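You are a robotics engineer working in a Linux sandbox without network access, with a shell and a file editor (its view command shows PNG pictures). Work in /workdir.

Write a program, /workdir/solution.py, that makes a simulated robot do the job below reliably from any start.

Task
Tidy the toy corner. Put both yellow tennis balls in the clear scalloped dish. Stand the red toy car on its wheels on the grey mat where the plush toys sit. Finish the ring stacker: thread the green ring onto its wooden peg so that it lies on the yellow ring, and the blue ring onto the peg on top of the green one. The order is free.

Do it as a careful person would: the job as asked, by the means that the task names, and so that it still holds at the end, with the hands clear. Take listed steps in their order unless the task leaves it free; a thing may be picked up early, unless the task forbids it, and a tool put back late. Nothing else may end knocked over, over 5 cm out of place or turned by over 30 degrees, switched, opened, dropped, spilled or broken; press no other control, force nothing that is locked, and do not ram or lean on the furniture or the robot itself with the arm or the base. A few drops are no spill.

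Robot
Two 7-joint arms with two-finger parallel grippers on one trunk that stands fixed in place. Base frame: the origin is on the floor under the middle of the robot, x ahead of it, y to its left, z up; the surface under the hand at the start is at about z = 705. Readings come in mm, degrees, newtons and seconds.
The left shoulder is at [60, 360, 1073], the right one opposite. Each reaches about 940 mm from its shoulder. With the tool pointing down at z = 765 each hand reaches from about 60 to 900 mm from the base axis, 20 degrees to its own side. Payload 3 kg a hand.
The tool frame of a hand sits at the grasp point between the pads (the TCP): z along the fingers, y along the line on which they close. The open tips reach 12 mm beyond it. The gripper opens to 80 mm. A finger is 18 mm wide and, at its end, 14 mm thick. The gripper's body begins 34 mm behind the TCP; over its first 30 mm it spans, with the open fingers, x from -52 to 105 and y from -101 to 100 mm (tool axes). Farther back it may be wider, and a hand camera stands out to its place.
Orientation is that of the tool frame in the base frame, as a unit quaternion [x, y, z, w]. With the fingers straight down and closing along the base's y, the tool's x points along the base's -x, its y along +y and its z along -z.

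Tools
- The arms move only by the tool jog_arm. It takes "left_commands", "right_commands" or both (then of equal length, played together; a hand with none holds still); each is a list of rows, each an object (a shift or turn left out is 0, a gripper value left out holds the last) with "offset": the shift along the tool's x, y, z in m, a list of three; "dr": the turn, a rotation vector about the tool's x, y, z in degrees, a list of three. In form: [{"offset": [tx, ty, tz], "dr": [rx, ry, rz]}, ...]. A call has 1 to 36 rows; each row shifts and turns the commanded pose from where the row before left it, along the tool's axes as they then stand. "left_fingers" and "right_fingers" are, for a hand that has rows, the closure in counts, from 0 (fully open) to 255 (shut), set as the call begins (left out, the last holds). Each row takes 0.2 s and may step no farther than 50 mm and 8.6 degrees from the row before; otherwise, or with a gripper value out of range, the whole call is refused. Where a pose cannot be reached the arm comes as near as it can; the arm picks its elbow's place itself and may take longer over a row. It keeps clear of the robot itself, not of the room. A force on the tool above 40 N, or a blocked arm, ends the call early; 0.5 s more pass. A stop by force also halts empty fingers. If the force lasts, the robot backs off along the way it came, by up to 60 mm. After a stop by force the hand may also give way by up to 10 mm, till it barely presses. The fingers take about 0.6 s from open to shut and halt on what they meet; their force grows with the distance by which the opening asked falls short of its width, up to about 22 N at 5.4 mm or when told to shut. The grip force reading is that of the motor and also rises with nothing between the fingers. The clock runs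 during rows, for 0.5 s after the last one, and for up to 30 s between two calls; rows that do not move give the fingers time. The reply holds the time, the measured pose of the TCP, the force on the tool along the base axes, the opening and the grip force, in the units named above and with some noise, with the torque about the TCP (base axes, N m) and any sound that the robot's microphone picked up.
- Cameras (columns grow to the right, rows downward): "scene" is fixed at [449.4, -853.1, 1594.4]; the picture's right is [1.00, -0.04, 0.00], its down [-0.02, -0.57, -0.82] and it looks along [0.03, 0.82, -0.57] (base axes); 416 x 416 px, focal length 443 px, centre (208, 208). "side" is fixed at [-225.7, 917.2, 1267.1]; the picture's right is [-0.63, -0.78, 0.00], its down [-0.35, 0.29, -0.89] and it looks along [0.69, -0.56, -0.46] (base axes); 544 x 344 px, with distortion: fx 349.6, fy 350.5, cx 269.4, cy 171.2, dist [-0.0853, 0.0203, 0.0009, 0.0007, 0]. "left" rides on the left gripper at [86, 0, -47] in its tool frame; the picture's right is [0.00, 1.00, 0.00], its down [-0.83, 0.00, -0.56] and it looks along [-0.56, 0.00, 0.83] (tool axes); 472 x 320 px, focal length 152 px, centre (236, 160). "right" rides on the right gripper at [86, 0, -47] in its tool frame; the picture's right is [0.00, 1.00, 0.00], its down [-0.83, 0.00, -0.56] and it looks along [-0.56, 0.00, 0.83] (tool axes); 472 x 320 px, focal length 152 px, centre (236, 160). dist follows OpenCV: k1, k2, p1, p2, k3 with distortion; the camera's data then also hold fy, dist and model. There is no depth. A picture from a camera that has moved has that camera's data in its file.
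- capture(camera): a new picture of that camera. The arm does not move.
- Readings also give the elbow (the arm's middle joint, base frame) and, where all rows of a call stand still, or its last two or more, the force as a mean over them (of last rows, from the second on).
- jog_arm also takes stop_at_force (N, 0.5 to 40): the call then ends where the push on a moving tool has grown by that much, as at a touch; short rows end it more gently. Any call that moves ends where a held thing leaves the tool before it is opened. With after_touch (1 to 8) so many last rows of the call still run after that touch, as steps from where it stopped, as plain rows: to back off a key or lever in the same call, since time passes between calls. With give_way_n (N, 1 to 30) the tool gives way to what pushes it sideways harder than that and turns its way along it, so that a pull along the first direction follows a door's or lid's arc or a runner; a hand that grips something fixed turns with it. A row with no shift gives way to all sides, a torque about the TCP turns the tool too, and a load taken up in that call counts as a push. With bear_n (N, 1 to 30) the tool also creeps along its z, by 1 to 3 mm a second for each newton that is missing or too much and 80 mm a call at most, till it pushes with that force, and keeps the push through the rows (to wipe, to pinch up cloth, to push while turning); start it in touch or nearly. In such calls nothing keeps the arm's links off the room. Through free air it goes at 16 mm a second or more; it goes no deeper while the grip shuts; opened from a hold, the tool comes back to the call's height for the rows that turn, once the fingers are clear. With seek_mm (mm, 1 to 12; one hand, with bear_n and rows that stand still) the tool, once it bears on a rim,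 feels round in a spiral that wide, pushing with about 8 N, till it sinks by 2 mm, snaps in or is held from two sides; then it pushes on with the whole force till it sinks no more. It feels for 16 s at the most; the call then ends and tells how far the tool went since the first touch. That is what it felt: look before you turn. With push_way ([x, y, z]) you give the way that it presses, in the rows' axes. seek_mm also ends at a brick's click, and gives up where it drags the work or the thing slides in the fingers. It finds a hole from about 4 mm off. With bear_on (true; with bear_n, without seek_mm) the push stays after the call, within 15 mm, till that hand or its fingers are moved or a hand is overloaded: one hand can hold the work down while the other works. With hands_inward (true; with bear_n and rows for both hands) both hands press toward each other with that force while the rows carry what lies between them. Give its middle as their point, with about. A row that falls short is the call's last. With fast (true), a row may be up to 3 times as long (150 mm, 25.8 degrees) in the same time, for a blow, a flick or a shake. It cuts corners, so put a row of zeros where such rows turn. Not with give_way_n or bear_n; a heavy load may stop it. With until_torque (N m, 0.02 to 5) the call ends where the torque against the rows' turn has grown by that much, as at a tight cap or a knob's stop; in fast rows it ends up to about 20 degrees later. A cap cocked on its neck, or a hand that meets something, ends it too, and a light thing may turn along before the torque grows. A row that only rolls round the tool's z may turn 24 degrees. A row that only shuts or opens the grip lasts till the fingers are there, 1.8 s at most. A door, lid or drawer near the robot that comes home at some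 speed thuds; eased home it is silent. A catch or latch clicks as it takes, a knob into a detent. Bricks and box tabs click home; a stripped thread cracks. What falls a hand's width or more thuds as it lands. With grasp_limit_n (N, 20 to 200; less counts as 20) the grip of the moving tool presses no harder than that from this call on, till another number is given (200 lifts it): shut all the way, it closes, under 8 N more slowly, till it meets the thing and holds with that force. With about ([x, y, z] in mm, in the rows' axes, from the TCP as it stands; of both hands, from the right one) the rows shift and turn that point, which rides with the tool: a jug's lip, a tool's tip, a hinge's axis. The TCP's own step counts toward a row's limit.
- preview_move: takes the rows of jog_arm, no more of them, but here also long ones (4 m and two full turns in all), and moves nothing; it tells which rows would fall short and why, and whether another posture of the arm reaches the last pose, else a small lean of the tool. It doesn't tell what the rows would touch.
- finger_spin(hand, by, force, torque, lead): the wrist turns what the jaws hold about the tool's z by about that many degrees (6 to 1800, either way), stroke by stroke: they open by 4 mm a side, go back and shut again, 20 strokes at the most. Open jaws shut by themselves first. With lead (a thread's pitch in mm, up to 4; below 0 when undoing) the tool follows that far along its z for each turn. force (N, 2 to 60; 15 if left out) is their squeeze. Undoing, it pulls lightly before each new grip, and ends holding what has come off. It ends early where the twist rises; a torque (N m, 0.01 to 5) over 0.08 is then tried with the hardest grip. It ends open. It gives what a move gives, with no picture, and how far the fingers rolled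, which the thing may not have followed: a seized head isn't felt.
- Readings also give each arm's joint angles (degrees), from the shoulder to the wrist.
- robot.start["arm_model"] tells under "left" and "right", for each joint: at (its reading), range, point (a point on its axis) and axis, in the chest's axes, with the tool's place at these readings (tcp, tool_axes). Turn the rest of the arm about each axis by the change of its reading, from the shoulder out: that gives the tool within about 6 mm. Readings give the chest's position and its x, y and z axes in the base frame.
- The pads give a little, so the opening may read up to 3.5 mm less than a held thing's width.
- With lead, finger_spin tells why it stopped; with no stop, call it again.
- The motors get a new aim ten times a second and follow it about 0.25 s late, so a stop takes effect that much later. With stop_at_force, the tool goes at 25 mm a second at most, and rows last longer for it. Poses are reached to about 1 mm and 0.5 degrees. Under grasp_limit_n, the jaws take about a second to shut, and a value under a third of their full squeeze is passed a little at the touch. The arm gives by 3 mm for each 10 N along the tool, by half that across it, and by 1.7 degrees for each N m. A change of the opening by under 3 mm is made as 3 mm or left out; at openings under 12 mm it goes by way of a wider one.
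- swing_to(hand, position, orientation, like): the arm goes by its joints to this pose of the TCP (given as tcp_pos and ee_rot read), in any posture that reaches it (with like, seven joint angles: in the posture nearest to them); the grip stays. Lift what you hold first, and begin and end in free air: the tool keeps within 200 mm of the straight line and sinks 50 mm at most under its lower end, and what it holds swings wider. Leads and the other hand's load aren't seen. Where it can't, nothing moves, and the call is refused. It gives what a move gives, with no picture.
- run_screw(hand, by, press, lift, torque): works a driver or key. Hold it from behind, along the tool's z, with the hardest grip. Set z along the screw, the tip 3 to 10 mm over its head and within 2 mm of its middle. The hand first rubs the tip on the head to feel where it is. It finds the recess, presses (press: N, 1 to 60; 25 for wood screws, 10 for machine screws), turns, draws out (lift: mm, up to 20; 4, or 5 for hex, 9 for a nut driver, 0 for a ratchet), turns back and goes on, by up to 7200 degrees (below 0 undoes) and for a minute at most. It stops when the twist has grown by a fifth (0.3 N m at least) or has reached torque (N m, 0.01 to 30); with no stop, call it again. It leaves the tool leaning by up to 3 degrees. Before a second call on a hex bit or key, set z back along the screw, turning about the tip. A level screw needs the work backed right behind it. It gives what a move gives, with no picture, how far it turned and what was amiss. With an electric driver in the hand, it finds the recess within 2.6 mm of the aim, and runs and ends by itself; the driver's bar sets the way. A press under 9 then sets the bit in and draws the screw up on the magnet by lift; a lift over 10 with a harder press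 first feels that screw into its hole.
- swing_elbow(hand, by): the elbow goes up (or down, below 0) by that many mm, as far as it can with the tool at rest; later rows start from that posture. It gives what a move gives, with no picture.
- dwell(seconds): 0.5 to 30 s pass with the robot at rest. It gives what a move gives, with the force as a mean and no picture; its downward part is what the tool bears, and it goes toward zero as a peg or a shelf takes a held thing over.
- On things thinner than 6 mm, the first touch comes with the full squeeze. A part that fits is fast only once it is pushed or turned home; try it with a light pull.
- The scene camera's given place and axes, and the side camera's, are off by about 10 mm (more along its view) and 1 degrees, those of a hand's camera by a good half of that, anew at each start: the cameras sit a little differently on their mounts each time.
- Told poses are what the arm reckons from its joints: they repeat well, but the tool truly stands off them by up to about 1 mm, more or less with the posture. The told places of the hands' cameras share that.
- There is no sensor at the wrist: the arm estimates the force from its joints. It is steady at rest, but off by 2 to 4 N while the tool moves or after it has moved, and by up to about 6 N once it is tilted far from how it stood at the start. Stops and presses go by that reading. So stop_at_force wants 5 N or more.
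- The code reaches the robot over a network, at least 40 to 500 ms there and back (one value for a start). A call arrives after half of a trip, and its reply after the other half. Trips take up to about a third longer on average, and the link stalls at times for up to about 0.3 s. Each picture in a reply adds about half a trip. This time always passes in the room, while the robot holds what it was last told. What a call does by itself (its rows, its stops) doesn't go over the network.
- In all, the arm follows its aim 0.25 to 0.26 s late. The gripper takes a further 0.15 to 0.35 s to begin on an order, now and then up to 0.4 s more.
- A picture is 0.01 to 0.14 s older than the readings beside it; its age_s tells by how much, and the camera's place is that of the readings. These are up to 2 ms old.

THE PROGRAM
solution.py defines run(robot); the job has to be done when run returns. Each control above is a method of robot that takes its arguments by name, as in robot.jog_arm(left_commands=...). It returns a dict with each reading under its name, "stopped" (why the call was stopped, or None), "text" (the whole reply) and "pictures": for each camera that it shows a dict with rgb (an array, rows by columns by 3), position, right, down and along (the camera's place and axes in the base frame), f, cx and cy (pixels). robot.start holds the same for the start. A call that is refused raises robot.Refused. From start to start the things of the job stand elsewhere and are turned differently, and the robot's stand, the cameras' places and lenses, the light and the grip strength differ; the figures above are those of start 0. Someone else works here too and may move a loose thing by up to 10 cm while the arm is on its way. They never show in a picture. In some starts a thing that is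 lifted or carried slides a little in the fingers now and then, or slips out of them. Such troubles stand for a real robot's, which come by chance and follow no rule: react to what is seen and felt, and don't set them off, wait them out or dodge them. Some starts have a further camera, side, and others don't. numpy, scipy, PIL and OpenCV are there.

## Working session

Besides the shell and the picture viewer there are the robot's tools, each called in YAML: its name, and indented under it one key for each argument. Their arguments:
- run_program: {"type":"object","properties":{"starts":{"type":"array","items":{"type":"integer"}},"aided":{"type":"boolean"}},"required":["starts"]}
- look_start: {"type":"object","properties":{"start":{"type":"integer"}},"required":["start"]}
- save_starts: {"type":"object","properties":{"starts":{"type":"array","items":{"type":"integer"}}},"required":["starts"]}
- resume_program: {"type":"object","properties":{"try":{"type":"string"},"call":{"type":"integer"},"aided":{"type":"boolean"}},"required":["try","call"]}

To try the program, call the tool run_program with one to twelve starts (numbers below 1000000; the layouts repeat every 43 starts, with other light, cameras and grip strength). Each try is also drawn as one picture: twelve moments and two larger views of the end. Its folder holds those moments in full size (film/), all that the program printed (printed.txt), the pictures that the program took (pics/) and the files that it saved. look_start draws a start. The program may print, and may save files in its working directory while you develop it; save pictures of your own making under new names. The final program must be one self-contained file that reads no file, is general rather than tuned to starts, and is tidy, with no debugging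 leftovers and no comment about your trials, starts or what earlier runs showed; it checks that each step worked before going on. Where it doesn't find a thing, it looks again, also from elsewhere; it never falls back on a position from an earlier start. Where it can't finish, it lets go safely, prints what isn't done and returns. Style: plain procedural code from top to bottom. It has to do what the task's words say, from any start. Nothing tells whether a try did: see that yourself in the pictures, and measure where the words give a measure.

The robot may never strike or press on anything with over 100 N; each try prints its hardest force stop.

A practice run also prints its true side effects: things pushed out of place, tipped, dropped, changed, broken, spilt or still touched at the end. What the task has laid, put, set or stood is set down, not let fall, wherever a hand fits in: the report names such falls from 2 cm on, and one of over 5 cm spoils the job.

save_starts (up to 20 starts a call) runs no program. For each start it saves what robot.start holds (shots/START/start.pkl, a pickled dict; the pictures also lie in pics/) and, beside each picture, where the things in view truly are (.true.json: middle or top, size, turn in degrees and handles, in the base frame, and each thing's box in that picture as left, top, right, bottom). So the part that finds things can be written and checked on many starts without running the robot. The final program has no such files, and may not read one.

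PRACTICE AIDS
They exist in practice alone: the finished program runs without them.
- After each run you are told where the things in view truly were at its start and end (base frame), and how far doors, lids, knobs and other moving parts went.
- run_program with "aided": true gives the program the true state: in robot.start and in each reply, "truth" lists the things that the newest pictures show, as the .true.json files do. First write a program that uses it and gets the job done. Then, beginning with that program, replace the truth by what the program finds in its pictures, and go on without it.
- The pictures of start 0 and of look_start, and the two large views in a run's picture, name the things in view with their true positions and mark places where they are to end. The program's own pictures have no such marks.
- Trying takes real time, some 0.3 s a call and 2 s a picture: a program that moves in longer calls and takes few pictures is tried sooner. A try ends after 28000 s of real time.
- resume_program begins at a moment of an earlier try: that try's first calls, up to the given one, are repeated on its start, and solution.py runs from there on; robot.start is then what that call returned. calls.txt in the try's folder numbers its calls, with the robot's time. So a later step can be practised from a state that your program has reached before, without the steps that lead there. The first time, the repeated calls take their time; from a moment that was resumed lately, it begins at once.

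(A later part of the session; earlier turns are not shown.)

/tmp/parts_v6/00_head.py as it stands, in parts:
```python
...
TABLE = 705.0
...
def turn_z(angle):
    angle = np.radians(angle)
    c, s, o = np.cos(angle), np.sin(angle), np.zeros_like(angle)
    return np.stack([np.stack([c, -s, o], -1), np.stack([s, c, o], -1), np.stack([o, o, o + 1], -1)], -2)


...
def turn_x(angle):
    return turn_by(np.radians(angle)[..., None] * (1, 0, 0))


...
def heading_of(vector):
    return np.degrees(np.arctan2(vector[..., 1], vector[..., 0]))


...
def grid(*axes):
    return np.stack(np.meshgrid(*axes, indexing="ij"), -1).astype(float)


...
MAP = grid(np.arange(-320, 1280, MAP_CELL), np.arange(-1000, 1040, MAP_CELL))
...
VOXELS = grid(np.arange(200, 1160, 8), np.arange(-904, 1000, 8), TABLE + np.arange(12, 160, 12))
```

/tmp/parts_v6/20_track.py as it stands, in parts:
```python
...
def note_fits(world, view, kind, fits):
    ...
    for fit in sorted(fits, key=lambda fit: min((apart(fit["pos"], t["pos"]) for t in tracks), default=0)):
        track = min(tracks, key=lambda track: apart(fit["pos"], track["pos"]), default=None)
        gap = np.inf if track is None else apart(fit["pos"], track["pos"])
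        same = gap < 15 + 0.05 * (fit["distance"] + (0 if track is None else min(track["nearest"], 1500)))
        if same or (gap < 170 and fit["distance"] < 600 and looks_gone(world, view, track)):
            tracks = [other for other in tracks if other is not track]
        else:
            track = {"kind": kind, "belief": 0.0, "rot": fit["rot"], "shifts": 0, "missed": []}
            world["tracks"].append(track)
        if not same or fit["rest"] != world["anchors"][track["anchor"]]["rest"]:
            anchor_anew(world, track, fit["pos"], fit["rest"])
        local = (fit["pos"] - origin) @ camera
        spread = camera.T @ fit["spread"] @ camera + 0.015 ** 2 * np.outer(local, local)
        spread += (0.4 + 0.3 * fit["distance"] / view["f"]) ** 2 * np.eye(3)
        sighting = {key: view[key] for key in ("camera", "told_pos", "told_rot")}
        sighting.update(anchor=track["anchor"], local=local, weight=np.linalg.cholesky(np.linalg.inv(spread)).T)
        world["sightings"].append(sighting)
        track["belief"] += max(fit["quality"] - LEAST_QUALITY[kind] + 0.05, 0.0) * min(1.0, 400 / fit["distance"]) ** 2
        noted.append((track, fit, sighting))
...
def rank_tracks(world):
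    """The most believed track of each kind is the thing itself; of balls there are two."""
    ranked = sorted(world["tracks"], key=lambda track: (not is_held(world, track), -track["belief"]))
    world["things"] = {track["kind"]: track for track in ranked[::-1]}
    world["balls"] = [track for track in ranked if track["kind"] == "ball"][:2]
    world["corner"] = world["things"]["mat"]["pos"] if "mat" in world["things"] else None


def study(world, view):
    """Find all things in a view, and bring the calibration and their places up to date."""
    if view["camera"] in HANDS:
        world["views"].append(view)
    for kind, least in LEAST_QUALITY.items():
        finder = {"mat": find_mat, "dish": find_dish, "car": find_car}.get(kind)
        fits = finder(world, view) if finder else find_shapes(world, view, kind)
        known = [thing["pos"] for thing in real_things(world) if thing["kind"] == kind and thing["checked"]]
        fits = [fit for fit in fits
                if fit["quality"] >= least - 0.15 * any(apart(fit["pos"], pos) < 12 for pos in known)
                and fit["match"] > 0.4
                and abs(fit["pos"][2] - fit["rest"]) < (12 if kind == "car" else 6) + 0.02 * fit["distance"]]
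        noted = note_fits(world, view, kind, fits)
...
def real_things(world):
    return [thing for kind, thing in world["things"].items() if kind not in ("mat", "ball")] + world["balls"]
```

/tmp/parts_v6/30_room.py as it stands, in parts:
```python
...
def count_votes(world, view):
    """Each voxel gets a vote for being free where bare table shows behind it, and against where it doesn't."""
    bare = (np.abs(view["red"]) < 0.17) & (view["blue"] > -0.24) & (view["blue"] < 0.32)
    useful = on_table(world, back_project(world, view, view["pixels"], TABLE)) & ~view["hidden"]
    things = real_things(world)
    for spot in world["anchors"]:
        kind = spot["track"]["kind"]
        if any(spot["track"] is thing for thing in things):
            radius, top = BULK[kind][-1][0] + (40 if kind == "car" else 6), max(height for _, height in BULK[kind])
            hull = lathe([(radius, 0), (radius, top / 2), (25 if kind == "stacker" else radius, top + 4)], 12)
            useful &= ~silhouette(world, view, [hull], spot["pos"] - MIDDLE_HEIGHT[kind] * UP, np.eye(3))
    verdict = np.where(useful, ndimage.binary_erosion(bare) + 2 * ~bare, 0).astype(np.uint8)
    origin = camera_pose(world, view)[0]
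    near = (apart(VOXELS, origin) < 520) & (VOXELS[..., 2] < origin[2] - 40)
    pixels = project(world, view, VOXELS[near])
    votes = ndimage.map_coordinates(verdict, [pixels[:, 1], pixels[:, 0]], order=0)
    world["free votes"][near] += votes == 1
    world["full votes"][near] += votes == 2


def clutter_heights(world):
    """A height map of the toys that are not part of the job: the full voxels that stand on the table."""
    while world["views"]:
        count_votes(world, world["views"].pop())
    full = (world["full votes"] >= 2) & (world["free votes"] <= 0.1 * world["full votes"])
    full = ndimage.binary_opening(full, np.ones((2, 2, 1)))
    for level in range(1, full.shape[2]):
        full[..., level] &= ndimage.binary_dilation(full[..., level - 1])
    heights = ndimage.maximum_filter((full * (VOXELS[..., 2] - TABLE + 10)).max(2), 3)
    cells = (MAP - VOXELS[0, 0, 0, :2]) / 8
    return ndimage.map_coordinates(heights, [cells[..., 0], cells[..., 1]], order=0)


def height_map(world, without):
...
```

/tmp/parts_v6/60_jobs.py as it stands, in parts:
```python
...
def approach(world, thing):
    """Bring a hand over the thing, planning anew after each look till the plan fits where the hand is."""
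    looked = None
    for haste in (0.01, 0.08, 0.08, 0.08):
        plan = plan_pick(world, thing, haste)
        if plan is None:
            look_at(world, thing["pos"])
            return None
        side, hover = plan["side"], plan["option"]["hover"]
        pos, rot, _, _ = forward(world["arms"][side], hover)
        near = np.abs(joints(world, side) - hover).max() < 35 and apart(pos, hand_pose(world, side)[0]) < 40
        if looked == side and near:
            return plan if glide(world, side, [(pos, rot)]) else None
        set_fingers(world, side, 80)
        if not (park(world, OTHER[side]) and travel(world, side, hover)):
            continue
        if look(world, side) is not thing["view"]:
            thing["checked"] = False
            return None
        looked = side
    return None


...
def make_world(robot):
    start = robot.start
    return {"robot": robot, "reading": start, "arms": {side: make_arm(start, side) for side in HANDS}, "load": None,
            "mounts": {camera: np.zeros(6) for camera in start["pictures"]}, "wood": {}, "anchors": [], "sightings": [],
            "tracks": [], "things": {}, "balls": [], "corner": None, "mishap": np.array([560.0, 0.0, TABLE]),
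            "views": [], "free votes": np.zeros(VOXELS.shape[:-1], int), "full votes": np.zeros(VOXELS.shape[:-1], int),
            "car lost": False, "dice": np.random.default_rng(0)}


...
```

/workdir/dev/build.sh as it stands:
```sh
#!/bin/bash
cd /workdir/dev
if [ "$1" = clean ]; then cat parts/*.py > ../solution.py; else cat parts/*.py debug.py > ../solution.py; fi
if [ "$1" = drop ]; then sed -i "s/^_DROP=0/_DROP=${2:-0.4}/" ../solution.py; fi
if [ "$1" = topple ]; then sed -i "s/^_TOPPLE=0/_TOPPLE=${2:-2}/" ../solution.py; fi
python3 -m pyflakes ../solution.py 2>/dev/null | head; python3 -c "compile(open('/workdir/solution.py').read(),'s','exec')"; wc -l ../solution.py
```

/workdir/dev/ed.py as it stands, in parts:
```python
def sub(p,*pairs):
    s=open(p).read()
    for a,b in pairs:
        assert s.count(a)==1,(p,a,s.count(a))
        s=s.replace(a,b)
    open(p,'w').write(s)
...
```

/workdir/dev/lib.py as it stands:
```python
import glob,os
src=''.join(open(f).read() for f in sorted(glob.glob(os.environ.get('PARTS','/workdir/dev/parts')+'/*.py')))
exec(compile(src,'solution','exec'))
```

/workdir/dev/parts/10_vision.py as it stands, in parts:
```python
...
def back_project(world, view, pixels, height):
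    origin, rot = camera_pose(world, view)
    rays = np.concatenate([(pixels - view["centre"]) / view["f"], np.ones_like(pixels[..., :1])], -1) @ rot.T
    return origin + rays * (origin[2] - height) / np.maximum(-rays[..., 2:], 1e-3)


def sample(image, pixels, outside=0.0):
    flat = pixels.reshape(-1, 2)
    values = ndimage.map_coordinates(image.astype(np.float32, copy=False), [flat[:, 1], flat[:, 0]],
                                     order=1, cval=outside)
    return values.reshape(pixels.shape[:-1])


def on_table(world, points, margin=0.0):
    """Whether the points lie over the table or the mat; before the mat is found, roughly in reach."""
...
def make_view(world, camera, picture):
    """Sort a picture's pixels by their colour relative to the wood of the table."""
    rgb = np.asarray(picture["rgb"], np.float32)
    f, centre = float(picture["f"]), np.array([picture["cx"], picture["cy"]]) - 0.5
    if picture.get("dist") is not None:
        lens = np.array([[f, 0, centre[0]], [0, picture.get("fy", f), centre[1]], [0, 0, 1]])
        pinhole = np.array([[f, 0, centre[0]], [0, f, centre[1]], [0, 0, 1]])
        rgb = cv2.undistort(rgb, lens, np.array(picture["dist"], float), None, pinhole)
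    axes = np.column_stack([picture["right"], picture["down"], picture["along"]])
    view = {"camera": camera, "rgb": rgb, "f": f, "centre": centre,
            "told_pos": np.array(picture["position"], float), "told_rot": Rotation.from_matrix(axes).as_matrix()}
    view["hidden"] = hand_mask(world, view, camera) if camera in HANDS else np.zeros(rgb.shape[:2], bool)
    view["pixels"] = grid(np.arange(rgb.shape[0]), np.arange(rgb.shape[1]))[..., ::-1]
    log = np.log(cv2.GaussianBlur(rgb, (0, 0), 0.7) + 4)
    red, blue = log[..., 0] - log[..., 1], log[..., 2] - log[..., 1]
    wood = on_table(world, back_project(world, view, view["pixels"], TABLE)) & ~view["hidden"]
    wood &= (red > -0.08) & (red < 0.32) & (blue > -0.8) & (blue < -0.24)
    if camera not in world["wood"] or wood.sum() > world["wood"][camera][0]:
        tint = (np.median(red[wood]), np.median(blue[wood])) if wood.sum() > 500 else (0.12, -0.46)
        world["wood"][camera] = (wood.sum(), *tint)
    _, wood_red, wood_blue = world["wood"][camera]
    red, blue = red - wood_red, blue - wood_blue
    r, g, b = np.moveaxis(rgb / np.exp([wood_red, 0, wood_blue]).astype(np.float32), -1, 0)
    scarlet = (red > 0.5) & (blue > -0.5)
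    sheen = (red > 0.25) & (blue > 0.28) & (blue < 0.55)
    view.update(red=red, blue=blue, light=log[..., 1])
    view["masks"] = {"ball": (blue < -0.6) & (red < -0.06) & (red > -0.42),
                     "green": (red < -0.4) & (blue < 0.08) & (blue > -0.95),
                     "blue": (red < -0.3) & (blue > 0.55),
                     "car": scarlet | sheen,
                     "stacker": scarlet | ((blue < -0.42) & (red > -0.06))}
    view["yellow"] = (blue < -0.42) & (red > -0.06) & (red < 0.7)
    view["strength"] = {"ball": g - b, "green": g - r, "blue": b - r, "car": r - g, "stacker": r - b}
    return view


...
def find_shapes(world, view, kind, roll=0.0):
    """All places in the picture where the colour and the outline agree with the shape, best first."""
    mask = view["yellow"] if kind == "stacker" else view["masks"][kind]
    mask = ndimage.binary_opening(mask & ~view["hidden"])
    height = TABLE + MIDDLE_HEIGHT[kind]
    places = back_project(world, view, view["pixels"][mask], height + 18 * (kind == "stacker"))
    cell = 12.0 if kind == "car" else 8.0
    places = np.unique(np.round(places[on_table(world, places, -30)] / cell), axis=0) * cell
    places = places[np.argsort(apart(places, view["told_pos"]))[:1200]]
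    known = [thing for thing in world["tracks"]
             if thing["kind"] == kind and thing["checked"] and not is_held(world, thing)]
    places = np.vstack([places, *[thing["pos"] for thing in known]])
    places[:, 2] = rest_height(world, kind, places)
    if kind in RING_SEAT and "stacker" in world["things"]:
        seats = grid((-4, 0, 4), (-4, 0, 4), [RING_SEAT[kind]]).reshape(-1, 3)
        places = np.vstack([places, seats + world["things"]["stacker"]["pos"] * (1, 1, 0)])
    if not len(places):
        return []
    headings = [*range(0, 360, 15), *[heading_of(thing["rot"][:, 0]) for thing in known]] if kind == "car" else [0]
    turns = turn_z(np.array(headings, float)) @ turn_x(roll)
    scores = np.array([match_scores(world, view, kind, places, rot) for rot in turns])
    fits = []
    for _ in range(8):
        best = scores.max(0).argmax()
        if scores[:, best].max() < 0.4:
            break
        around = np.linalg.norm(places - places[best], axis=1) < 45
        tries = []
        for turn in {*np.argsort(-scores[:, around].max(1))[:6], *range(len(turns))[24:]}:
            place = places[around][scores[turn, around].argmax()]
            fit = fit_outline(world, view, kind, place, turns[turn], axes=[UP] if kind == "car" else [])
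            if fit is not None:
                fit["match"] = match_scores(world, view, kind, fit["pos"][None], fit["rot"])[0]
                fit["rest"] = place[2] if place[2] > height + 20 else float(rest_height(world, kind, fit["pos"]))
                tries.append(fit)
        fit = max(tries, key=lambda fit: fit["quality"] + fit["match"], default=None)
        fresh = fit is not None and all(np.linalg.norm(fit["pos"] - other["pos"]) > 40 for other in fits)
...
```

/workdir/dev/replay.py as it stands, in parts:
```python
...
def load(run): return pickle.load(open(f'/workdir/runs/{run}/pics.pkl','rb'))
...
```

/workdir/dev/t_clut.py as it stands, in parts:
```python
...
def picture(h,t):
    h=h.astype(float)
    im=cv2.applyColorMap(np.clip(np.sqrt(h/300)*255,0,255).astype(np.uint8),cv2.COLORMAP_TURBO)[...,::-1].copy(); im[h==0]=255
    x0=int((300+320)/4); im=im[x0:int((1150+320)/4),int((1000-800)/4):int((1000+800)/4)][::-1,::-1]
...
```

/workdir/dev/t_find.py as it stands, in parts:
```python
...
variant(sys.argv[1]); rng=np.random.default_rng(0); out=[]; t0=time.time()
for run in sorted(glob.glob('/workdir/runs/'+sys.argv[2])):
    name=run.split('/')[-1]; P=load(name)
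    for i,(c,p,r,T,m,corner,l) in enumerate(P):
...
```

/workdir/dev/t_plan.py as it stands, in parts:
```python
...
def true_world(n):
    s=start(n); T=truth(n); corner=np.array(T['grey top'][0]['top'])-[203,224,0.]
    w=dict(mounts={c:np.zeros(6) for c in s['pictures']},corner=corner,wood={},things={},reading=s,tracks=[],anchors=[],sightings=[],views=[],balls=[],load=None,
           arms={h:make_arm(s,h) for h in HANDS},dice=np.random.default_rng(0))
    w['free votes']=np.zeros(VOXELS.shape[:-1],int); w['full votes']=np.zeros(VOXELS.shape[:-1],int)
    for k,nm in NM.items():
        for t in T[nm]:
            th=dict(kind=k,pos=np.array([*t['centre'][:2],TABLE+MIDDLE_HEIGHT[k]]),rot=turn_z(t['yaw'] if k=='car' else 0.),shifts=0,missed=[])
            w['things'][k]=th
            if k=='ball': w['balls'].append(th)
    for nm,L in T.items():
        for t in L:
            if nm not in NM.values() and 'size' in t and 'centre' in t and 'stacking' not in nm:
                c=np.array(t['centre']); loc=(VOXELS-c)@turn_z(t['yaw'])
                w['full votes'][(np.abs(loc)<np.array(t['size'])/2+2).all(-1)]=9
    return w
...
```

```bash
cd /workdir/dev; sed -i "s#glob.glob('/workdir/runs/'+sys.argv\[2\])#glob.glob('/workdir/runs/'+sys.argv[2]+'/pics.pkl')#; s#name=run.split('/')\[-1\]#name=run.split('/')[-2]#" t_find.py; ls ../runs/*/pics.pkl | wc -l; (PARTS=/tmp/parts_v6 timeout 1500 python3 t_find.py old '03[2-9]_*' &) ; timeout 1500 python3 t_find.py new '03[2-9]_*'; sleep 20; python3 t_find2.py 1.45 old new
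```

```text
156
234 452.72090244293213
234 454.03924679756165
  wrong 035_start4 16 112 d242 [(-90, np.float64(0.68), np.float32(0.82))]
  wrong 035_start6 18 90 d262 [(112, np.float64(0.95), np.float32(0.85))]
  wrong 035_start8 17 112 d284 [(-90, np.float64(0.69), np.float32(0.79))]
  wrong 036_start13 2 0 d381 [(180, np.float64(0.98), np.float32(0.99)), (0, np.float64(0.96), np.float32(1.0))]
  wrong 038_start4 11 112 d301 [(-90, np.float64(0.61), np.float32(0.84))]
  wrong 038_start4 13 112 d302 [(-90, np.float64(0.66), np.float32(0.82))]
  wrong 038_start4 22 112 d301 [(-90, np.float64(0.68), np.float32(0.82)), (-112, np.float64(0.61), np.float32(0.85))]
  wrong 038_start4 25 112 d301 [(-90, np.float64(0.64), np.float32(0.85))]
  wrong 039_start4 5 90 d304 [(-112, np.float64(0.92), np.float32(0.88)), (-90, np.float64(0.9), np.float32(0.83))]
old [('0 ok', 78), ('0 wrong', 1), ('112 miss', 2), ('112 ok', 25), ('112 wrong', 6), ('180 ok', 16), ('90 miss', 8), ('90 ok', 42), ('90 wrong', 2)]
  true [1.46 1.49 1.51 1.53 1.53 1.53 1.53 1.54 1.54 1.55 1.55 1.56]
  false 40 [(np.float64(1.59), 'start3', 12, -90, 350), (np.float64(1.52), 'start5', 14, -112, 422), (np.float64(1.45), 'start10', 7, -90, 405), (np.float64(1.39), 'start3', 12, 90, 350), (np.float64(1.37), 'start5', 15, -112, 427), (np.float64(1.37), 'start10', 3, 112, 357), (np.float64(1.36), 'start9', 18, 112, 436), (np.float64(1.34), 'start5', 18, -112, 422)]
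  wrong 035_start4 16 112 d242 [(-90, np.float64(0.68), np.float32(0.82))]
  wrong 035_start6 18 90 d262 [(112, np.float64(0.95), np.float32(0.85))]
  wrong 035_start8 17 112 d284 [(-90, np.float64(0.69), np.float32(0.79))]
  wrong 036_start13 2 0 d381 [(180, np.float64(0.98), np.float32(0.99)), (0, np.float64(0.96), np.float32(1.0))]
  wrong 038_start4 11 112 d301 [(-90, np.float64(0.61), np.float32(0.84))]
  wrong 038_start4 13 112 d302 [(-90, np.float64(0.66), np.float32(0.82))]
  wrong 038_start4 22 112 d301 [(-90, np.float64(0.68), np.float32(0.82)), (-112, np.float64(0.61), np.float32(0.85))]
  wrong 038_start4 25 112 d301 [(-90, np.float64(0.64), np.float32(0.85))]
  wrong 039_start4 5 90 d304 [(-112, np.float64(0.92), np.float32(0.88)), (-90, np.float64(0.9), np.float32(0.83))]
new [('0 ok', 78), ('0 wrong', 1), ('112 miss', 2), ('112 ok', 25), ('112 wrong', 6), ('180 ok', 16), ('90 miss', 3), ('90 ok', 47), ('90 wrong', 2)]
  true [1.46 1.49 1.51 1.53 1.53 1.53 1.54 1.54 1.55 1.55 1.56 1.56]
  false 43 [(np.float64(1.6), 'start3', 12, -90, 350), (np.float64(1.52), 'start5', 14, -112, 422), (np.float64(1.45), 'start10', 7, -90, 405), (np.float64(1.42), 'start3', 12, 90, 350), (np.float64(1.37), 'start5', 15, -112, 427), (np.float64(1.37), 'start10', 3, 112, 357), (np.float64(1.36), 'start9', 18, 112, 436), (np.float64(1.34), 'start5', 18, -112, 422)]
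```

```bash
cd /workdir/dev; python3 - <<'E'
from ed import *
sub('parts/10_vision.py',
('''    headings = [*range(0, 360, 15), *[heading_of(thing["rot"][:, 0]) for thing in known]] if kind == "car" else [0]
    turns = turn_z(np.array(headings, float)) @ turn_x(roll)
''','''    expected = [heading_of(way * thing["rot"][:, 0]) for thing in known for way in (1, -1) if kind == "car"]
    turns = turn_z(np.r_[expected, np.arange(0, 360, 15 if kind == "car" else 360)]) @ turn_x(roll)
'''),
('''{*np.argsort(-scores[:, around].max(1))[:6], *range(len(turns))[24:]}''','''{*range(len(expected)), *np.argsort(-scores[:, around].max(1))[:6]}'''),
('''    view["pixels"] = grid(np.arange(rgb.shape[0]), np.arange(rgb.shape[1]))[..., ::-1]
''',''),
('''back_project(world, view, view["pixels"], TABLE)) & ~view["hidden"]
    wood &=''','''back_project(world, view, all_pixels(view), TABLE)) & ~view["hidden"]
    wood &='''),
('''view["pixels"][mask]''','''all_pixels(view)[mask]'''),
('''def sample(image''','''def all_pixels(view):
    return grid(*map(np.arange, view["hidden"].shape))[..., ::-1]


def sample(image'''),
('''    view["yellow"] =''','''    view["bare"] = (np.abs(red) < 0.17) & (blue > -0.24) & (blue < 0.32)
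    view["yellow"] ='''),
('''    view = {"camera": camera, "rgb": rgb, "f": f, "centre": centre,
            "told_pos": np.array(picture["position"], float), "told_rot": Rotation.from_matrix(axes).as_matrix()}
''','''    view = {"camera": camera, "rgb": rgb, "f": f, "centre": centre,
            "told_pos": np.array(picture["position"], float), "told_rot": Rotation.from_matrix(axes).as_matrix()}
'''))
sub('parts/20_track.py',
('''            world["tracks"].append(track)
''','''            world["tracks"].append(track)
            world["counted"] = 0
'''),
('''        world["views"].append(view)
''','''        keys = ("camera", "f", "centre", "told_pos", "told_rot", "hidden", "bare")
        world["views"].append({key: view[key] for key in keys})
'''))
sub('parts/30_room.py',
('''    bare = (np.abs(view["red"]) < 0.17) & (view["blue"] > -0.24) & (view["blue"] < 0.32)
    useful = on_table(world, back_project(world, view, view["pixels"], TABLE)) & ~view["hidden"]
''','''    useful = on_table(world, back_project(world, view, all_pixels(view), TABLE)) & ~view["hidden"]
'''),
('''ndimage.binary_erosion(bare) + 2 * ~bare, 0)''','''ndimage.binary_erosion(view["bare"]) + 2 * ~view["bare"], 0)'''),
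('''    world["free votes"][near] += votes == 1
    world["full votes"][near] += votes == 2
''','''    world["votes"][:, near] += (votes == 1, votes == 2)
'''),
('''    """A height map of the toys that are not part of the job: the full voxels that stand on the table."""
    while world["views"]:
        count_votes(world, world["views"].pop())
    full = (world["full votes"] >= 2) & (world["free votes"] <= 0.1 * world["full votes"])
    full = ndimage.binary_opening(full, np.ones((2, 2, 1)))
''','''    """A height map of the toys that are not part of the job: the full voxels that stand on the table.

    A new find starts the count anew, since the thing has so far been taken for one of those toys.
    """
    if not world["counted"]:
        world["votes"] = np.zeros((2, *VOXELS.shape[:-1]), int)
    for view in world["views"][world["counted"]:]:
        count_votes(world, view)
    world["counted"] = len(world["views"])
    pro, contra = world["votes"]
    full = ndimage.binary_opening((contra >= 2) & (pro <= 0.1 * contra), np.ones((2, 2, 1)))
'''))
sub('parts/60_jobs.py',
('''            "views": [], "free votes": np.zeros(VOXELS.shape[:-1], int), "full votes": np.zeros(VOXELS.shape[:-1], int),
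            "car lost": False, "dice"''','''            "views": [], "counted": 0, "car lost": False, "dice"'''),
('''            thing["checked"] = False
            return None
        looked = side''','''            thing["missed"].append(plan["option"]["rot"])
            thing["checked"] = False
            return None
        looked = side''')) if False else None
E
grep -n "missed\|free votes" parts/*.py
```

```text
parts/20_track.py:72:            track = {"kind": kind, "belief": 0.0, "rot": fit["rot"], "shifts": 0, "missed": []}
parts/40_plan.py:77:    Haste is the cost of a degree of travel. A turn of the hand in which it has missed the thing before costs extra.
parts/40_plan.py:88:    tight += 10 * (rot.reshape(-1, 9) @ np.reshape(thing["missed"], (-1, 9)).T > 2.99).sum(1)
parts/60_jobs.py:36:        thing["missed"].append(option["rot"])
parts/60_jobs.py:50:    thing["missed"].append(rot)
parts/60_jobs.py:205:            "views": [], "free votes": np.zeros(VOXELS.shape[:-1], int), "full votes": np.zeros(VOXELS.shape[:-1], int),
```

```bash
cd /workdir/dev; python3 - <<'E'
from ed import *
sub('parts/60_jobs.py',
('''            "views": [], "free votes": np.zeros(VOXELS.shape[:-1], int), "full votes": np.zeros(VOXELS.shape[:-1], int),
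            "car lost": False, "dice"''','''            "views": [], "counted": 0, "car lost": False, "dice"'''),
('''            thing["checked"] = False
            return None
        looked = side''','''            thing["missed"].append(rot)
            thing["checked"] = False
            return None
        looked = side'''))
sub('parts/30_room.py',
('''    pro, contra = world["votes"]
    full = ndimage.binary_opening((contra >= 2) & (pro <= 0.1 * contra), np.ones((2, 2, 1)))
''','''    free, full = world["votes"]
    full = ndimage.binary_opening((full >= 2) & (free <= 0.1 * full), np.ones((2, 2, 1)))
'''))
sub('t_plan.py',("w['free votes']=np.zeros(VOXELS.shape[:-1],int); w['full votes']=np.zeros(VOXELS.shape[:-1],int)","w['votes']=np.zeros((2,*VOXELS.shape[:-1]),int); w['counted']=1; w['views']=[None]; w['car lost']=False"),("w['full votes'][(","w['votes'][1][("))
E
grep -n '"pixels"\|free votes' parts/*.py t_*.py | head -20; ./build.sh topple 5; cat /tmp/resume_tail.py >> ../solution.py; sed -n 55,66p ../runs/035_start4/calls.txt | cut -c1-150; grep -n "dwell" ../runs/031_start100/calls.txt | cut -c1-100; sed -n 30,42p ../runs/031_start100/calls.txt | cut -c1-200
```

```text
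t_clut2.py:6:    full=(w["full votes"] >= 2) & (w["free votes"] <= 0.1 * w["full votes"])
1751 ../solution.py
55 134.5 s capture
56 138.3 s jog_arm
57 140.2 s jog_arm
58 146.2 s jog_arm
59 147.5 s jog_arm
60 150.3 s jog_arm
61 150.6 s capture
62 157.0 s swing_to
63 157.3 s capture
64 162.1 s swing_to
65 164.3 s swing_to
66 164.7 s capture
32:32 71.9 s dwell
35:35 78.5 s dwell
30 67.8 s jog_arm
31 70.5 s jog_arm
32 71.9 s dwell
33 73.4 s jog_arm
34 76.0 s jog_arm
35 78.5 s dwell
36 78.5 s capture
37 82.3 s swing_to
38 83.9 s swing_to
39 85.5 s swing_to
40 85.5 s capture
41 88.0 s swing_to
42 88.1 s capture
```

resume_program:
  try: "035_start4"
  call: 61
  aided: true

```text
start 4: the program ran to its end; ended at 379 s after 78 calls; force stops 0; side effects: car tipped; picture: runs/040_start4/film.png
truly, at the start (base frame, mm): tennis ball middle [520.0, 314.0, 738.0], turned 160.0 degrees; clear scalloped dish middle [615.0, 0.0, 720.0], turned 180.0 degrees; tennis ball middle [367.0, 57.0, 738.0], turned -143.0 degrees; toy car middle [921.0, 127.0, 736.0], turned -94.0 degrees; grey top top [915.0, 409.0, 705.0], turned -90.0 degrees; green stacking ring middle [456.0, -315.0, 714.0], turned 10.0 degrees; ring stacker middle [888.0, -196.0, 776.0], turned -15.0 degrees; blue stacking ring middle [590.0, -178.0, 714.0], turned -88.0 degrees; red cube block middle [680.0, -390.0, 721.0], turned -90.0 degrees; blue cylinder block middle [658.0, -443.0, 724.0], turned -73.0 degrees; yellow stacking ring middle [888.0, -196.0, 766.0], turned -15.0 degrees; shape sorter lid middle [813.0, -465.0, 794.0], turned to -0.0 degrees (shut 0.0, open 115.0); orange stacking ring middle [888.0, -196.0, 748.0], turned -15.0 degrees; red stacking ring middle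 [888.0, -196.0, 730.0], turned -15.0 degrees; yellow triangle block middle [685.0, -493.0, 724.0], turned -56.0 degrees; shape sorter box middle [815.0, -465.0, 747.0], turned -90.0 degrees
truly, at the end (base frame, mm): tennis ball middle [520.0, 314.0, 738.0], turned 160.0 degrees; clear scalloped dish middle [615.0, 0.0, 720.0], turned 180.0 degrees; tennis ball middle [367.0, 57.0, 738.0], turned -143.0 degrees; toy car middle [752.0, 215.0, 734.0], turned 4.0 degrees; grey top top [915.0, 409.0, 705.0], turned -90.0 degrees; green stacking ring middle [456.0, -315.0, 714.0], turned 10.0 degrees; ring stacker middle [888.0, -196.0, 776.0], turned -15.0 degrees; blue stacking ring middle [590.0, -178.0, 714.0], turned -88.0 degrees
truly, parts that move: shape sorter lid turns from 0 (shut) to 115 (open) degrees: -0 at the start, -0 to -0 on the way, -0 at the end; front wheels of the red toy car turns from 0 (shut) to 360 (open) degrees: -129.1 at the start, -129.1 to -129.1 on the way, -129.1 at the end; rear wheels of the red toy car turns from 0 (shut) to 360 (open) degrees: 24 at the start, 24 to 24 on the way, 24 at the end; left birch drawer slides from 0 (shut) to 304 (open) mm: 0 at the start, 0 to 0 on the way, 0 at the end; top grey drawer slides from 0 (shut) to 296 (open) mm: 0 at the start, 0 to 0 on the way, 0 at the end; music box drum turns from 0 (shut) to 360 (open) degrees: 0 at the start, 0 to 0 on the way, 0 at the end
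t224 forget car@[ 651. -638.  736.] (0.0s)
t238 plan_pick car@[751. 214. 734.] NONE (3.0s)
t247 approach car FAILED (6.0s)
t247 plan_pick car@[751. 214. 734.] NONE (3.0s)
t260 approach car FAILED (6.1s)
t260 plan_pick car@[751. 214. 734.] NONE (2.9s)
t271 approach car FAILED (5.2s)
t271 plan_pick car@[751. 214. 734.] NONE (3.0s)
t279 approach car FAILED (6.4s)
t279 plan_pick car@[751. 214. 734.] NONE (2.9s)
t290 approach car FAILED (6.1s)
t290 plan_pick car@[751. 214. 734.] NONE (2.9s)
t301 approach car FAILED (6.5s)
t301 plan_pick car@[751. 214. 734.] NONE (2.8s)
t312 approach car FAILED (5.8s)
t312 plan_pick car@[751. 214. 734.] NONE (2.9s)
t324 approach car FAILED (5.2s)
t324 plan_pick car@[751. 214. 734.] NONE (2.7s)
t331 approach car FAILED (6.9s)
t331 plan_pick car@[751. 214. 734.] NONE (2.9s)
t341 approach car FAILED (6.8s)
t341 plan_pick car@[751. 214. 734.] NONE (2.8s)
t354 approach car FAILED (5.7s)
t354 plan_pick car@[751. 214. 734.] NONE (2.7s)
t366 approach car FAILED (4.9s)
t366 plan_pick car@[751. 214. 734.] NONE (2.6s)
t372 approach car FAILED (4.9s)
Not done: the red car is not on the mat
end t379 pics 24 cpu 106
```

resume_program:
  try: "035_start4"
  call: 82
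  aided: true

```text
start 4: the program ran to its end; ended at 414 s after 88 calls; force stops 0; side effects: none; picture: runs/041_start4/film.png
truly, at the start (base frame, mm): tennis ball middle [520.0, 314.0, 738.0], turned 160.0 degrees; clear scalloped dish middle [615.0, 0.0, 720.0], turned 180.0 degrees; tennis ball middle [367.0, 57.0, 738.0], turned -143.0 degrees; toy car middle [921.0, 127.0, 736.0], turned -94.0 degrees; grey top top [915.0, 409.0, 705.0], turned -90.0 degrees; green stacking ring middle [456.0, -315.0, 714.0], turned 10.0 degrees; ring stacker middle [888.0, -196.0, 776.0], turned -15.0 degrees; blue stacking ring middle [590.0, -178.0, 714.0], turned -88.0 degrees; red cube block middle [680.0, -390.0, 721.0], turned -90.0 degrees; blue cylinder block middle [658.0, -443.0, 724.0], turned -73.0 degrees; yellow stacking ring middle [888.0, -196.0, 766.0], turned -15.0 degrees; shape sorter lid middle [813.0, -465.0, 794.0], turned to -0.0 degrees (shut 0.0, open 115.0); orange stacking ring middle [888.0, -196.0, 748.0], turned -15.0 degrees; red stacking ring middle [888.0, -196.0, 730.0], turned -15.0 degrees; yellow triangle block middle [685.0, -493.0, 724.0], turned -56.0 degrees; shape sorter box middle [815.0, -465.0, 747.0], turned -90.0 degrees
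truly, at the end (base frame, mm): tennis ball middle [520.0, 314.0, 738.0], turned 160.0 degrees; clear scalloped dish middle [615.0, 0.0, 720.0], turned 180.0 degrees; tennis ball middle [367.0, 57.0, 738.0], turned -143.0 degrees; toy car middle [852.0, 381.0, 736.0], turned 11.0 degrees; grey top top [915.0, 409.0, 705.0], turned -90.0 degrees; green stacking ring middle [456.0, -315.0, 714.0], turned 10.0 degrees; ring stacker middle [888.0, -196.0, 776.0], turned -15.0 degrees; blue stacking ring middle [590.0, -178.0, 714.0], turned -88.0 degrees
truly, parts that move: shape sorter lid turns from 0 (shut) to 115 (open) degrees: -0 at the start, -0 to -0 on the way, -0 at the end; front wheels of the red toy car turns from 0 (shut) to 360 (open) degrees: -30.6 at the start, -71.8 to 377.2 on the way, 373.8 at the end; rear wheels of the red toy car turns from 0 (shut) to 360 (open) degrees: 448.3 at the start, 438.8 to 743.2 on the way, 741.4 at the end; left birch drawer slides from 0 (shut) to 304 (open) mm: 0 at the start, 0 to 0 on the way, 0 at the end; top grey drawer slides from 0 (shut) to 296 (open) mm: 0 at the start, 0 to 0 on the way, 0 at the end
t272 forget car@[711. 165. 736.] (0.0s)
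t311 grasp car left drag True (1.1s)
t349 grasp car left roll True (3.1s)
t383 grasp car left place True (1.3s)
end t414 pics 22 cpu 58
```

```bash
cd /workdir/dev; grep -n "look\|forget" ../runs/040_start4/log.txt | cut -c1-260 | head -16; python3 - <<'E'
from lib import *
np.set_printoptions(linewidth=220)
H=np.load('../runs/040_start4/heights.npy')
i,j=np.round((np.array([751,215])-MAP[0,0])/4).astype(int)
print(H[i-40:i+42:4,j-48:j+50:4])
E
```

```text
4: #4 look 1 right di(q0.88 d450)[-2.5 -3.6] ba(q0.54 d497)[-2.1  1.7] gr(q1.00 d328)[ 0.4 -0.2] bl(q1.00 d363)[1.4 0.8] st(q0.89 d499)[2.6 0.9]
7: #7 look 2 right di(q0.75 d360)[-3.9 -3.5] bl(q1.00 d329)[-1.   0.6] st(q0.87 d373)[-1.6  0.9]
10: #10 look 3 right di(q0.86 d338)[-3.4 -3.2] ba(q0.88 d350)[-2.   1.3] gr(q0.84 d413)[-0.9  0. ] bl(q0.98 d361)[-0.8  0.1] st(q0.88 d517)[-1.6  0.4]
15: #15 look 4 left di(q0.82 d331)[-3.1 -2.3] gr(q0.80 d423)[-1.1 -0. ] bl(q1.00 d363)[-0.8  0.2] st(q0.84 d502)[-1.9  0.6]
17: #17 look 5 left ma(q0.61 d343)@[712. 186. 705.] di(q0.70 d348)[-1.9 -2.2] bl(q0.47 d472)[-0.4  0.1] st(q0.64 d505)[-1.1  0.3] ba(q0.71 d369)[0.4 0.7]
20: #20 look 6 left ma(q0.55 d440)@[711. 186. 705.] di(q0.60 d483)[-2.6 -2.3] bl(q0.70 d643)[-0.5 -0.2] ba(q0.90 d313)[-0.6 -0.1]
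23: #22 look 7 left di(q0.69 d314)[-2.6 -2.2] ba(q0.90 d369)[-1.6  0.5] gr(q0.56 d478)[-1.2 -0.9] bl(q0.94 d384)[-0.6 -0.5] st(q0.74 d474)[-1.1  0.9] bl?(q0.57 d584)[  80.3 -284.7]
24: #23 look 8 scene ma(q0.58 d1208)@[711. 186. 705.] di(q0.83 d1095)[-2.5 -2.3] ba(q0.83 d1238)[-1.5  0.6] gr(q1.00 d1044)[-1.2 -1.1] bl(q1.00 d1034)[-0.6 -0.5] st(q0.60 d913)[-1.1  0.8] ba(q0.88 d1333)[-0.9  0.2] ca?(q0.63 d1196)[-3.  -2.2]y4 r0tilt112 ca(q0
29: #28 look 9 right 
31: #30 look 10 right gr(q1.00 d510)[-1. -1.] bl(q1.00 d574)[-0.5 -0.5] st(q0.75 d574)[-1.   0.9]
32:t224 forget car@[ 651. -638.  736.] (0.0s)
38: #35 look 11 left ma(q0.35 d283)@[711. 186. 705.] di(q0.42 d358)[-2.8 -2.2] gr(q0.54 d668)[-0.9 -1. ] st(q0.47 d488)[-0.8  0.9] ca(q0.96 d248)[-0.7 -0.8]y-0 r-112tilt112
42: #37 look 12 left ma(q0.62 d346)@[710. 185. 705.] st(q0.59 d527)[-1.   0.9] ba(q0.90 d402)[-1.  -0.1] ca(q0.95 d310)[-0.9 -0.9]y-0 r-112tilt112
48: #41 look 13 left ma(q0.37 d344)@[710. 185. 705.] di(q0.46 d398)[-2.5 -2.1] ba(q0.39 d516)[-1.5  0.4] st(q0.85 d520)[-1.2  0.8] ba(q0.90 d400)[-0.9  0.1] ca(q0.92 d309)[-1.  -0.8]y-0 r-112tilt112
53: #44 look 14 left ma(q0.62 d345)@[710. 185. 705.] ba(q0.91 d402)[-0.9  0. ] ca(q0.96 d309)[-1.1 -0.8]y-0 r-112tilt112
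57: #46 look 15 left ma(q0.41 d343)@[710. 185. 705.] di(q0.41 d405)[-2.6 -2. ] ba(q0.50 d517)[-1.4  0.4] gr(q0.58 d697)[-0.8 -0.9] bl(q0.51 d552)[-0.6 -0.6] st(q0.91 d521)[-1.2  1. ] ca(q0.95 d308)[-1.  -0.8]y-0 r-112tilt112
[[ 0  0  0 11 23 30  0  0  0  0  0  0  0  0  0  0  0  0  0  0  0  0  0  0  0]
 [ 0  0  0  9 21 30  0  0  0  0  0  0  0  0  0  0  0  0  0  0  0  0  0  0  0]
 [ 0  0  0  9 21 30  0  0  0  0  0  0  0  0  0  0  0  0  0  0  0  0  0  0  0]
 [ 0  0  0 12 23 30  0  0  0  0  0  0  0  0  0  0  0  0  0  0  0  0  0  0  0]
 [ 0  0  0 17 28  0  0  0  0  0  0  0  0  0  0  0  0  0  0  0  0  0  0  0  0]
 [ 0  0 14 24 30  0  0  0  0  0  0  0  0  0  0  0  0  0  0  0  0  0  0  0  0]
 [12 17 24 30  0  0  0  0  0  0 22 34 34 34  0  0  0  0  0  0  0  0  0  0  0]
 [23 28 30  0  0  0  0  0  0  0 34 62 62 34  0  0  0  0  0  0  0  0  0  0  0]
 [30  0  0  0  0  0  0  0  0  0 34 62 62 62 34  0  0  0  0  0  0  0  0  0  0]
 [ 0  0  0  0  0  0  0  0  0  0 34 70 70 62 34  0  0  0  0  0  0  0  0  0  0]
 [ 0  0  0  0  0  0  0  0  0  0 34 70 70 62 46  0  0  0  0  0  0  0  0  0  0]
 [ 0  0  0  0  0  0  0  0  0  0 33 70 70 62 46  0  0  0  0  0  0  0  0  0  0]
 [ 0  0  0  0  0  0  0  0  0  0 33 62 62 62 46  0  0  0  0  0  0  0  0  0  0]
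 [ 0  0  0  0  0  0  0  0  0  0 33 37 62 40 33  0  0  0  0  0  0  0  0  0  0]
 [ 0  0  0  0  0  0  0  0  0  0  0 33 33 33  0  0  0  0  0  0  0  0  0  0  0]
 [ 0  0  0  0  0  0  0  0  0  0  0  0  0  0  0  0  0  0  0  0  0  0  0  0  0]
 [ 0  0  0  0  0  0  0  0  0  0  0  0  0  0  0  0  0  0  0  0  0  0  0  0  0]
 [ 0  0  0  0  0  0  0  0  0  0  0  0  0  0  0  0  0  0  0  0  0  0  0  0  0]
 [ 0  0  0  0  0  0  0  0  0  0  0  0  0  0  0  0  0  0  0  0  0  0  0  0  0]
 [ 0  0  0  0  0  0  0  0  0  0  0  0  0  0  0  0  0  0  0  0  0  0  0  0  0]
 [ 0  0  0  0  0  0  0  0  0  0  0  0  0  0  0  0  0  0  0  0  0  0  0  0  0]]
```

```bash
cd /workdir/dev; python3 - <<'E'
from ed import *
sub('parts/20_track.py',
('''            world["counted"] = 0
''',''),
('''    ranked = sorted(world["tracks"]''','''    before = set(map(id, real_things(world)))
    ranked = sorted(world["tracks"]'''),
('''if "mat" in world["things"] else None
''','''if "mat" in world["things"] else None
    if set(map(id, real_things(world))) != before:
        world["counted"] = 0
'''))
E
./build.sh topple 5; cat /tmp/resume_tail.py >> ../solution.py
```

```text
1753 ../solution.py
```

resume_program:
  try: "035_start4"
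  call: 61
  aided: true

```text
start 4: the program ran to its end; ended at 329 s after 75 calls; force stops 0; side effects: none; picture: runs/042_start4/film.png
truly, at the start (base frame, mm): tennis ball middle [520.0, 314.0, 738.0], turned 160.0 degrees; clear scalloped dish middle [615.0, 0.0, 720.0], turned 180.0 degrees; tennis ball middle [367.0, 57.0, 738.0], turned -143.0 degrees; toy car middle [921.0, 127.0, 736.0], turned -94.0 degrees; grey top top [915.0, 409.0, 705.0], turned -90.0 degrees; green stacking ring middle [456.0, -315.0, 714.0], turned 10.0 degrees; ring stacker middle [888.0, -196.0, 776.0], turned -15.0 degrees; blue stacking ring middle [590.0, -178.0, 714.0], turned -88.0 degrees; red cube block middle [680.0, -390.0, 721.0], turned -90.0 degrees; blue cylinder block middle [658.0, -443.0, 724.0], turned -73.0 degrees; yellow stacking ring middle [888.0, -196.0, 766.0], turned -15.0 degrees; shape sorter lid middle [813.0, -465.0, 794.0], turned to -0.0 degrees (shut 0.0, open 115.0); orange stacking ring middle [888.0, -196.0, 748.0], turned -15.0 degrees; red stacking ring middle [888.0, -196.0, 730.0], turned -15.0 degrees; yellow triangle block middle [685.0, -493.0, 724.0], turned -56.0 degrees; shape sorter box middle [815.0, -465.0, 747.0], turned -90.0 degrees
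truly, at the end (base frame, mm): tennis ball middle [520.0, 314.0, 738.0], turned 160.0 degrees; clear scalloped dish middle [615.0, 0.0, 720.0], turned 180.0 degrees; tennis ball middle [367.0, 57.0, 738.0], turned -143.0 degrees; toy car middle [850.0, 333.0, 736.0], turned 15.0 degrees; grey top top [915.0, 409.0, 705.0], turned -90.0 degrees; green stacking ring middle [456.0, -315.0, 714.0], turned 10.0 degrees; ring stacker middle [888.0, -196.0, 776.0], turned -15.0 degrees; blue stacking ring middle [590.0, -178.0, 714.0], turned -88.0 degrees
truly, parts that move: shape sorter lid turns from 0 (shut) to 115 (open) degrees: -0 at the start, -0 to -0 on the way, -0 at the end; front wheels of the red toy car turns from 0 (shut) to 360 (open) degrees: -129.1 at the start, -165.2 to 340.5 on the way, 338.2 at the end; rear wheels of the red toy car turns from 0 (shut) to 360 (open) degrees: 24 at the start, 0.7 to 257.6 on the way, 256.4 at the end; left birch drawer slides from 0 (shut) to 304 (open) mm: 0 at the start, 0 to 0 on the way, 0 at the end; top grey drawer slides from 0 (shut) to 296 (open) mm: 0 at the start, 0 to 0 on the way, 0 at the end; music box drum turns from 0 (shut) to 360 (open) degrees: 0 at the start, 0 to 0 on the way, 0 at the end
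t225 forget car@[ 651. -638.  736.] (0.0s)
t268 grasp car left roll True (4.2s)
t303 grasp car left place True (1.4s)
end t329 pics 19 cpu 54
```

```bash
cd /workdir/dev; ./build.sh topple 3
```

```text
1753 ../solution.py
```

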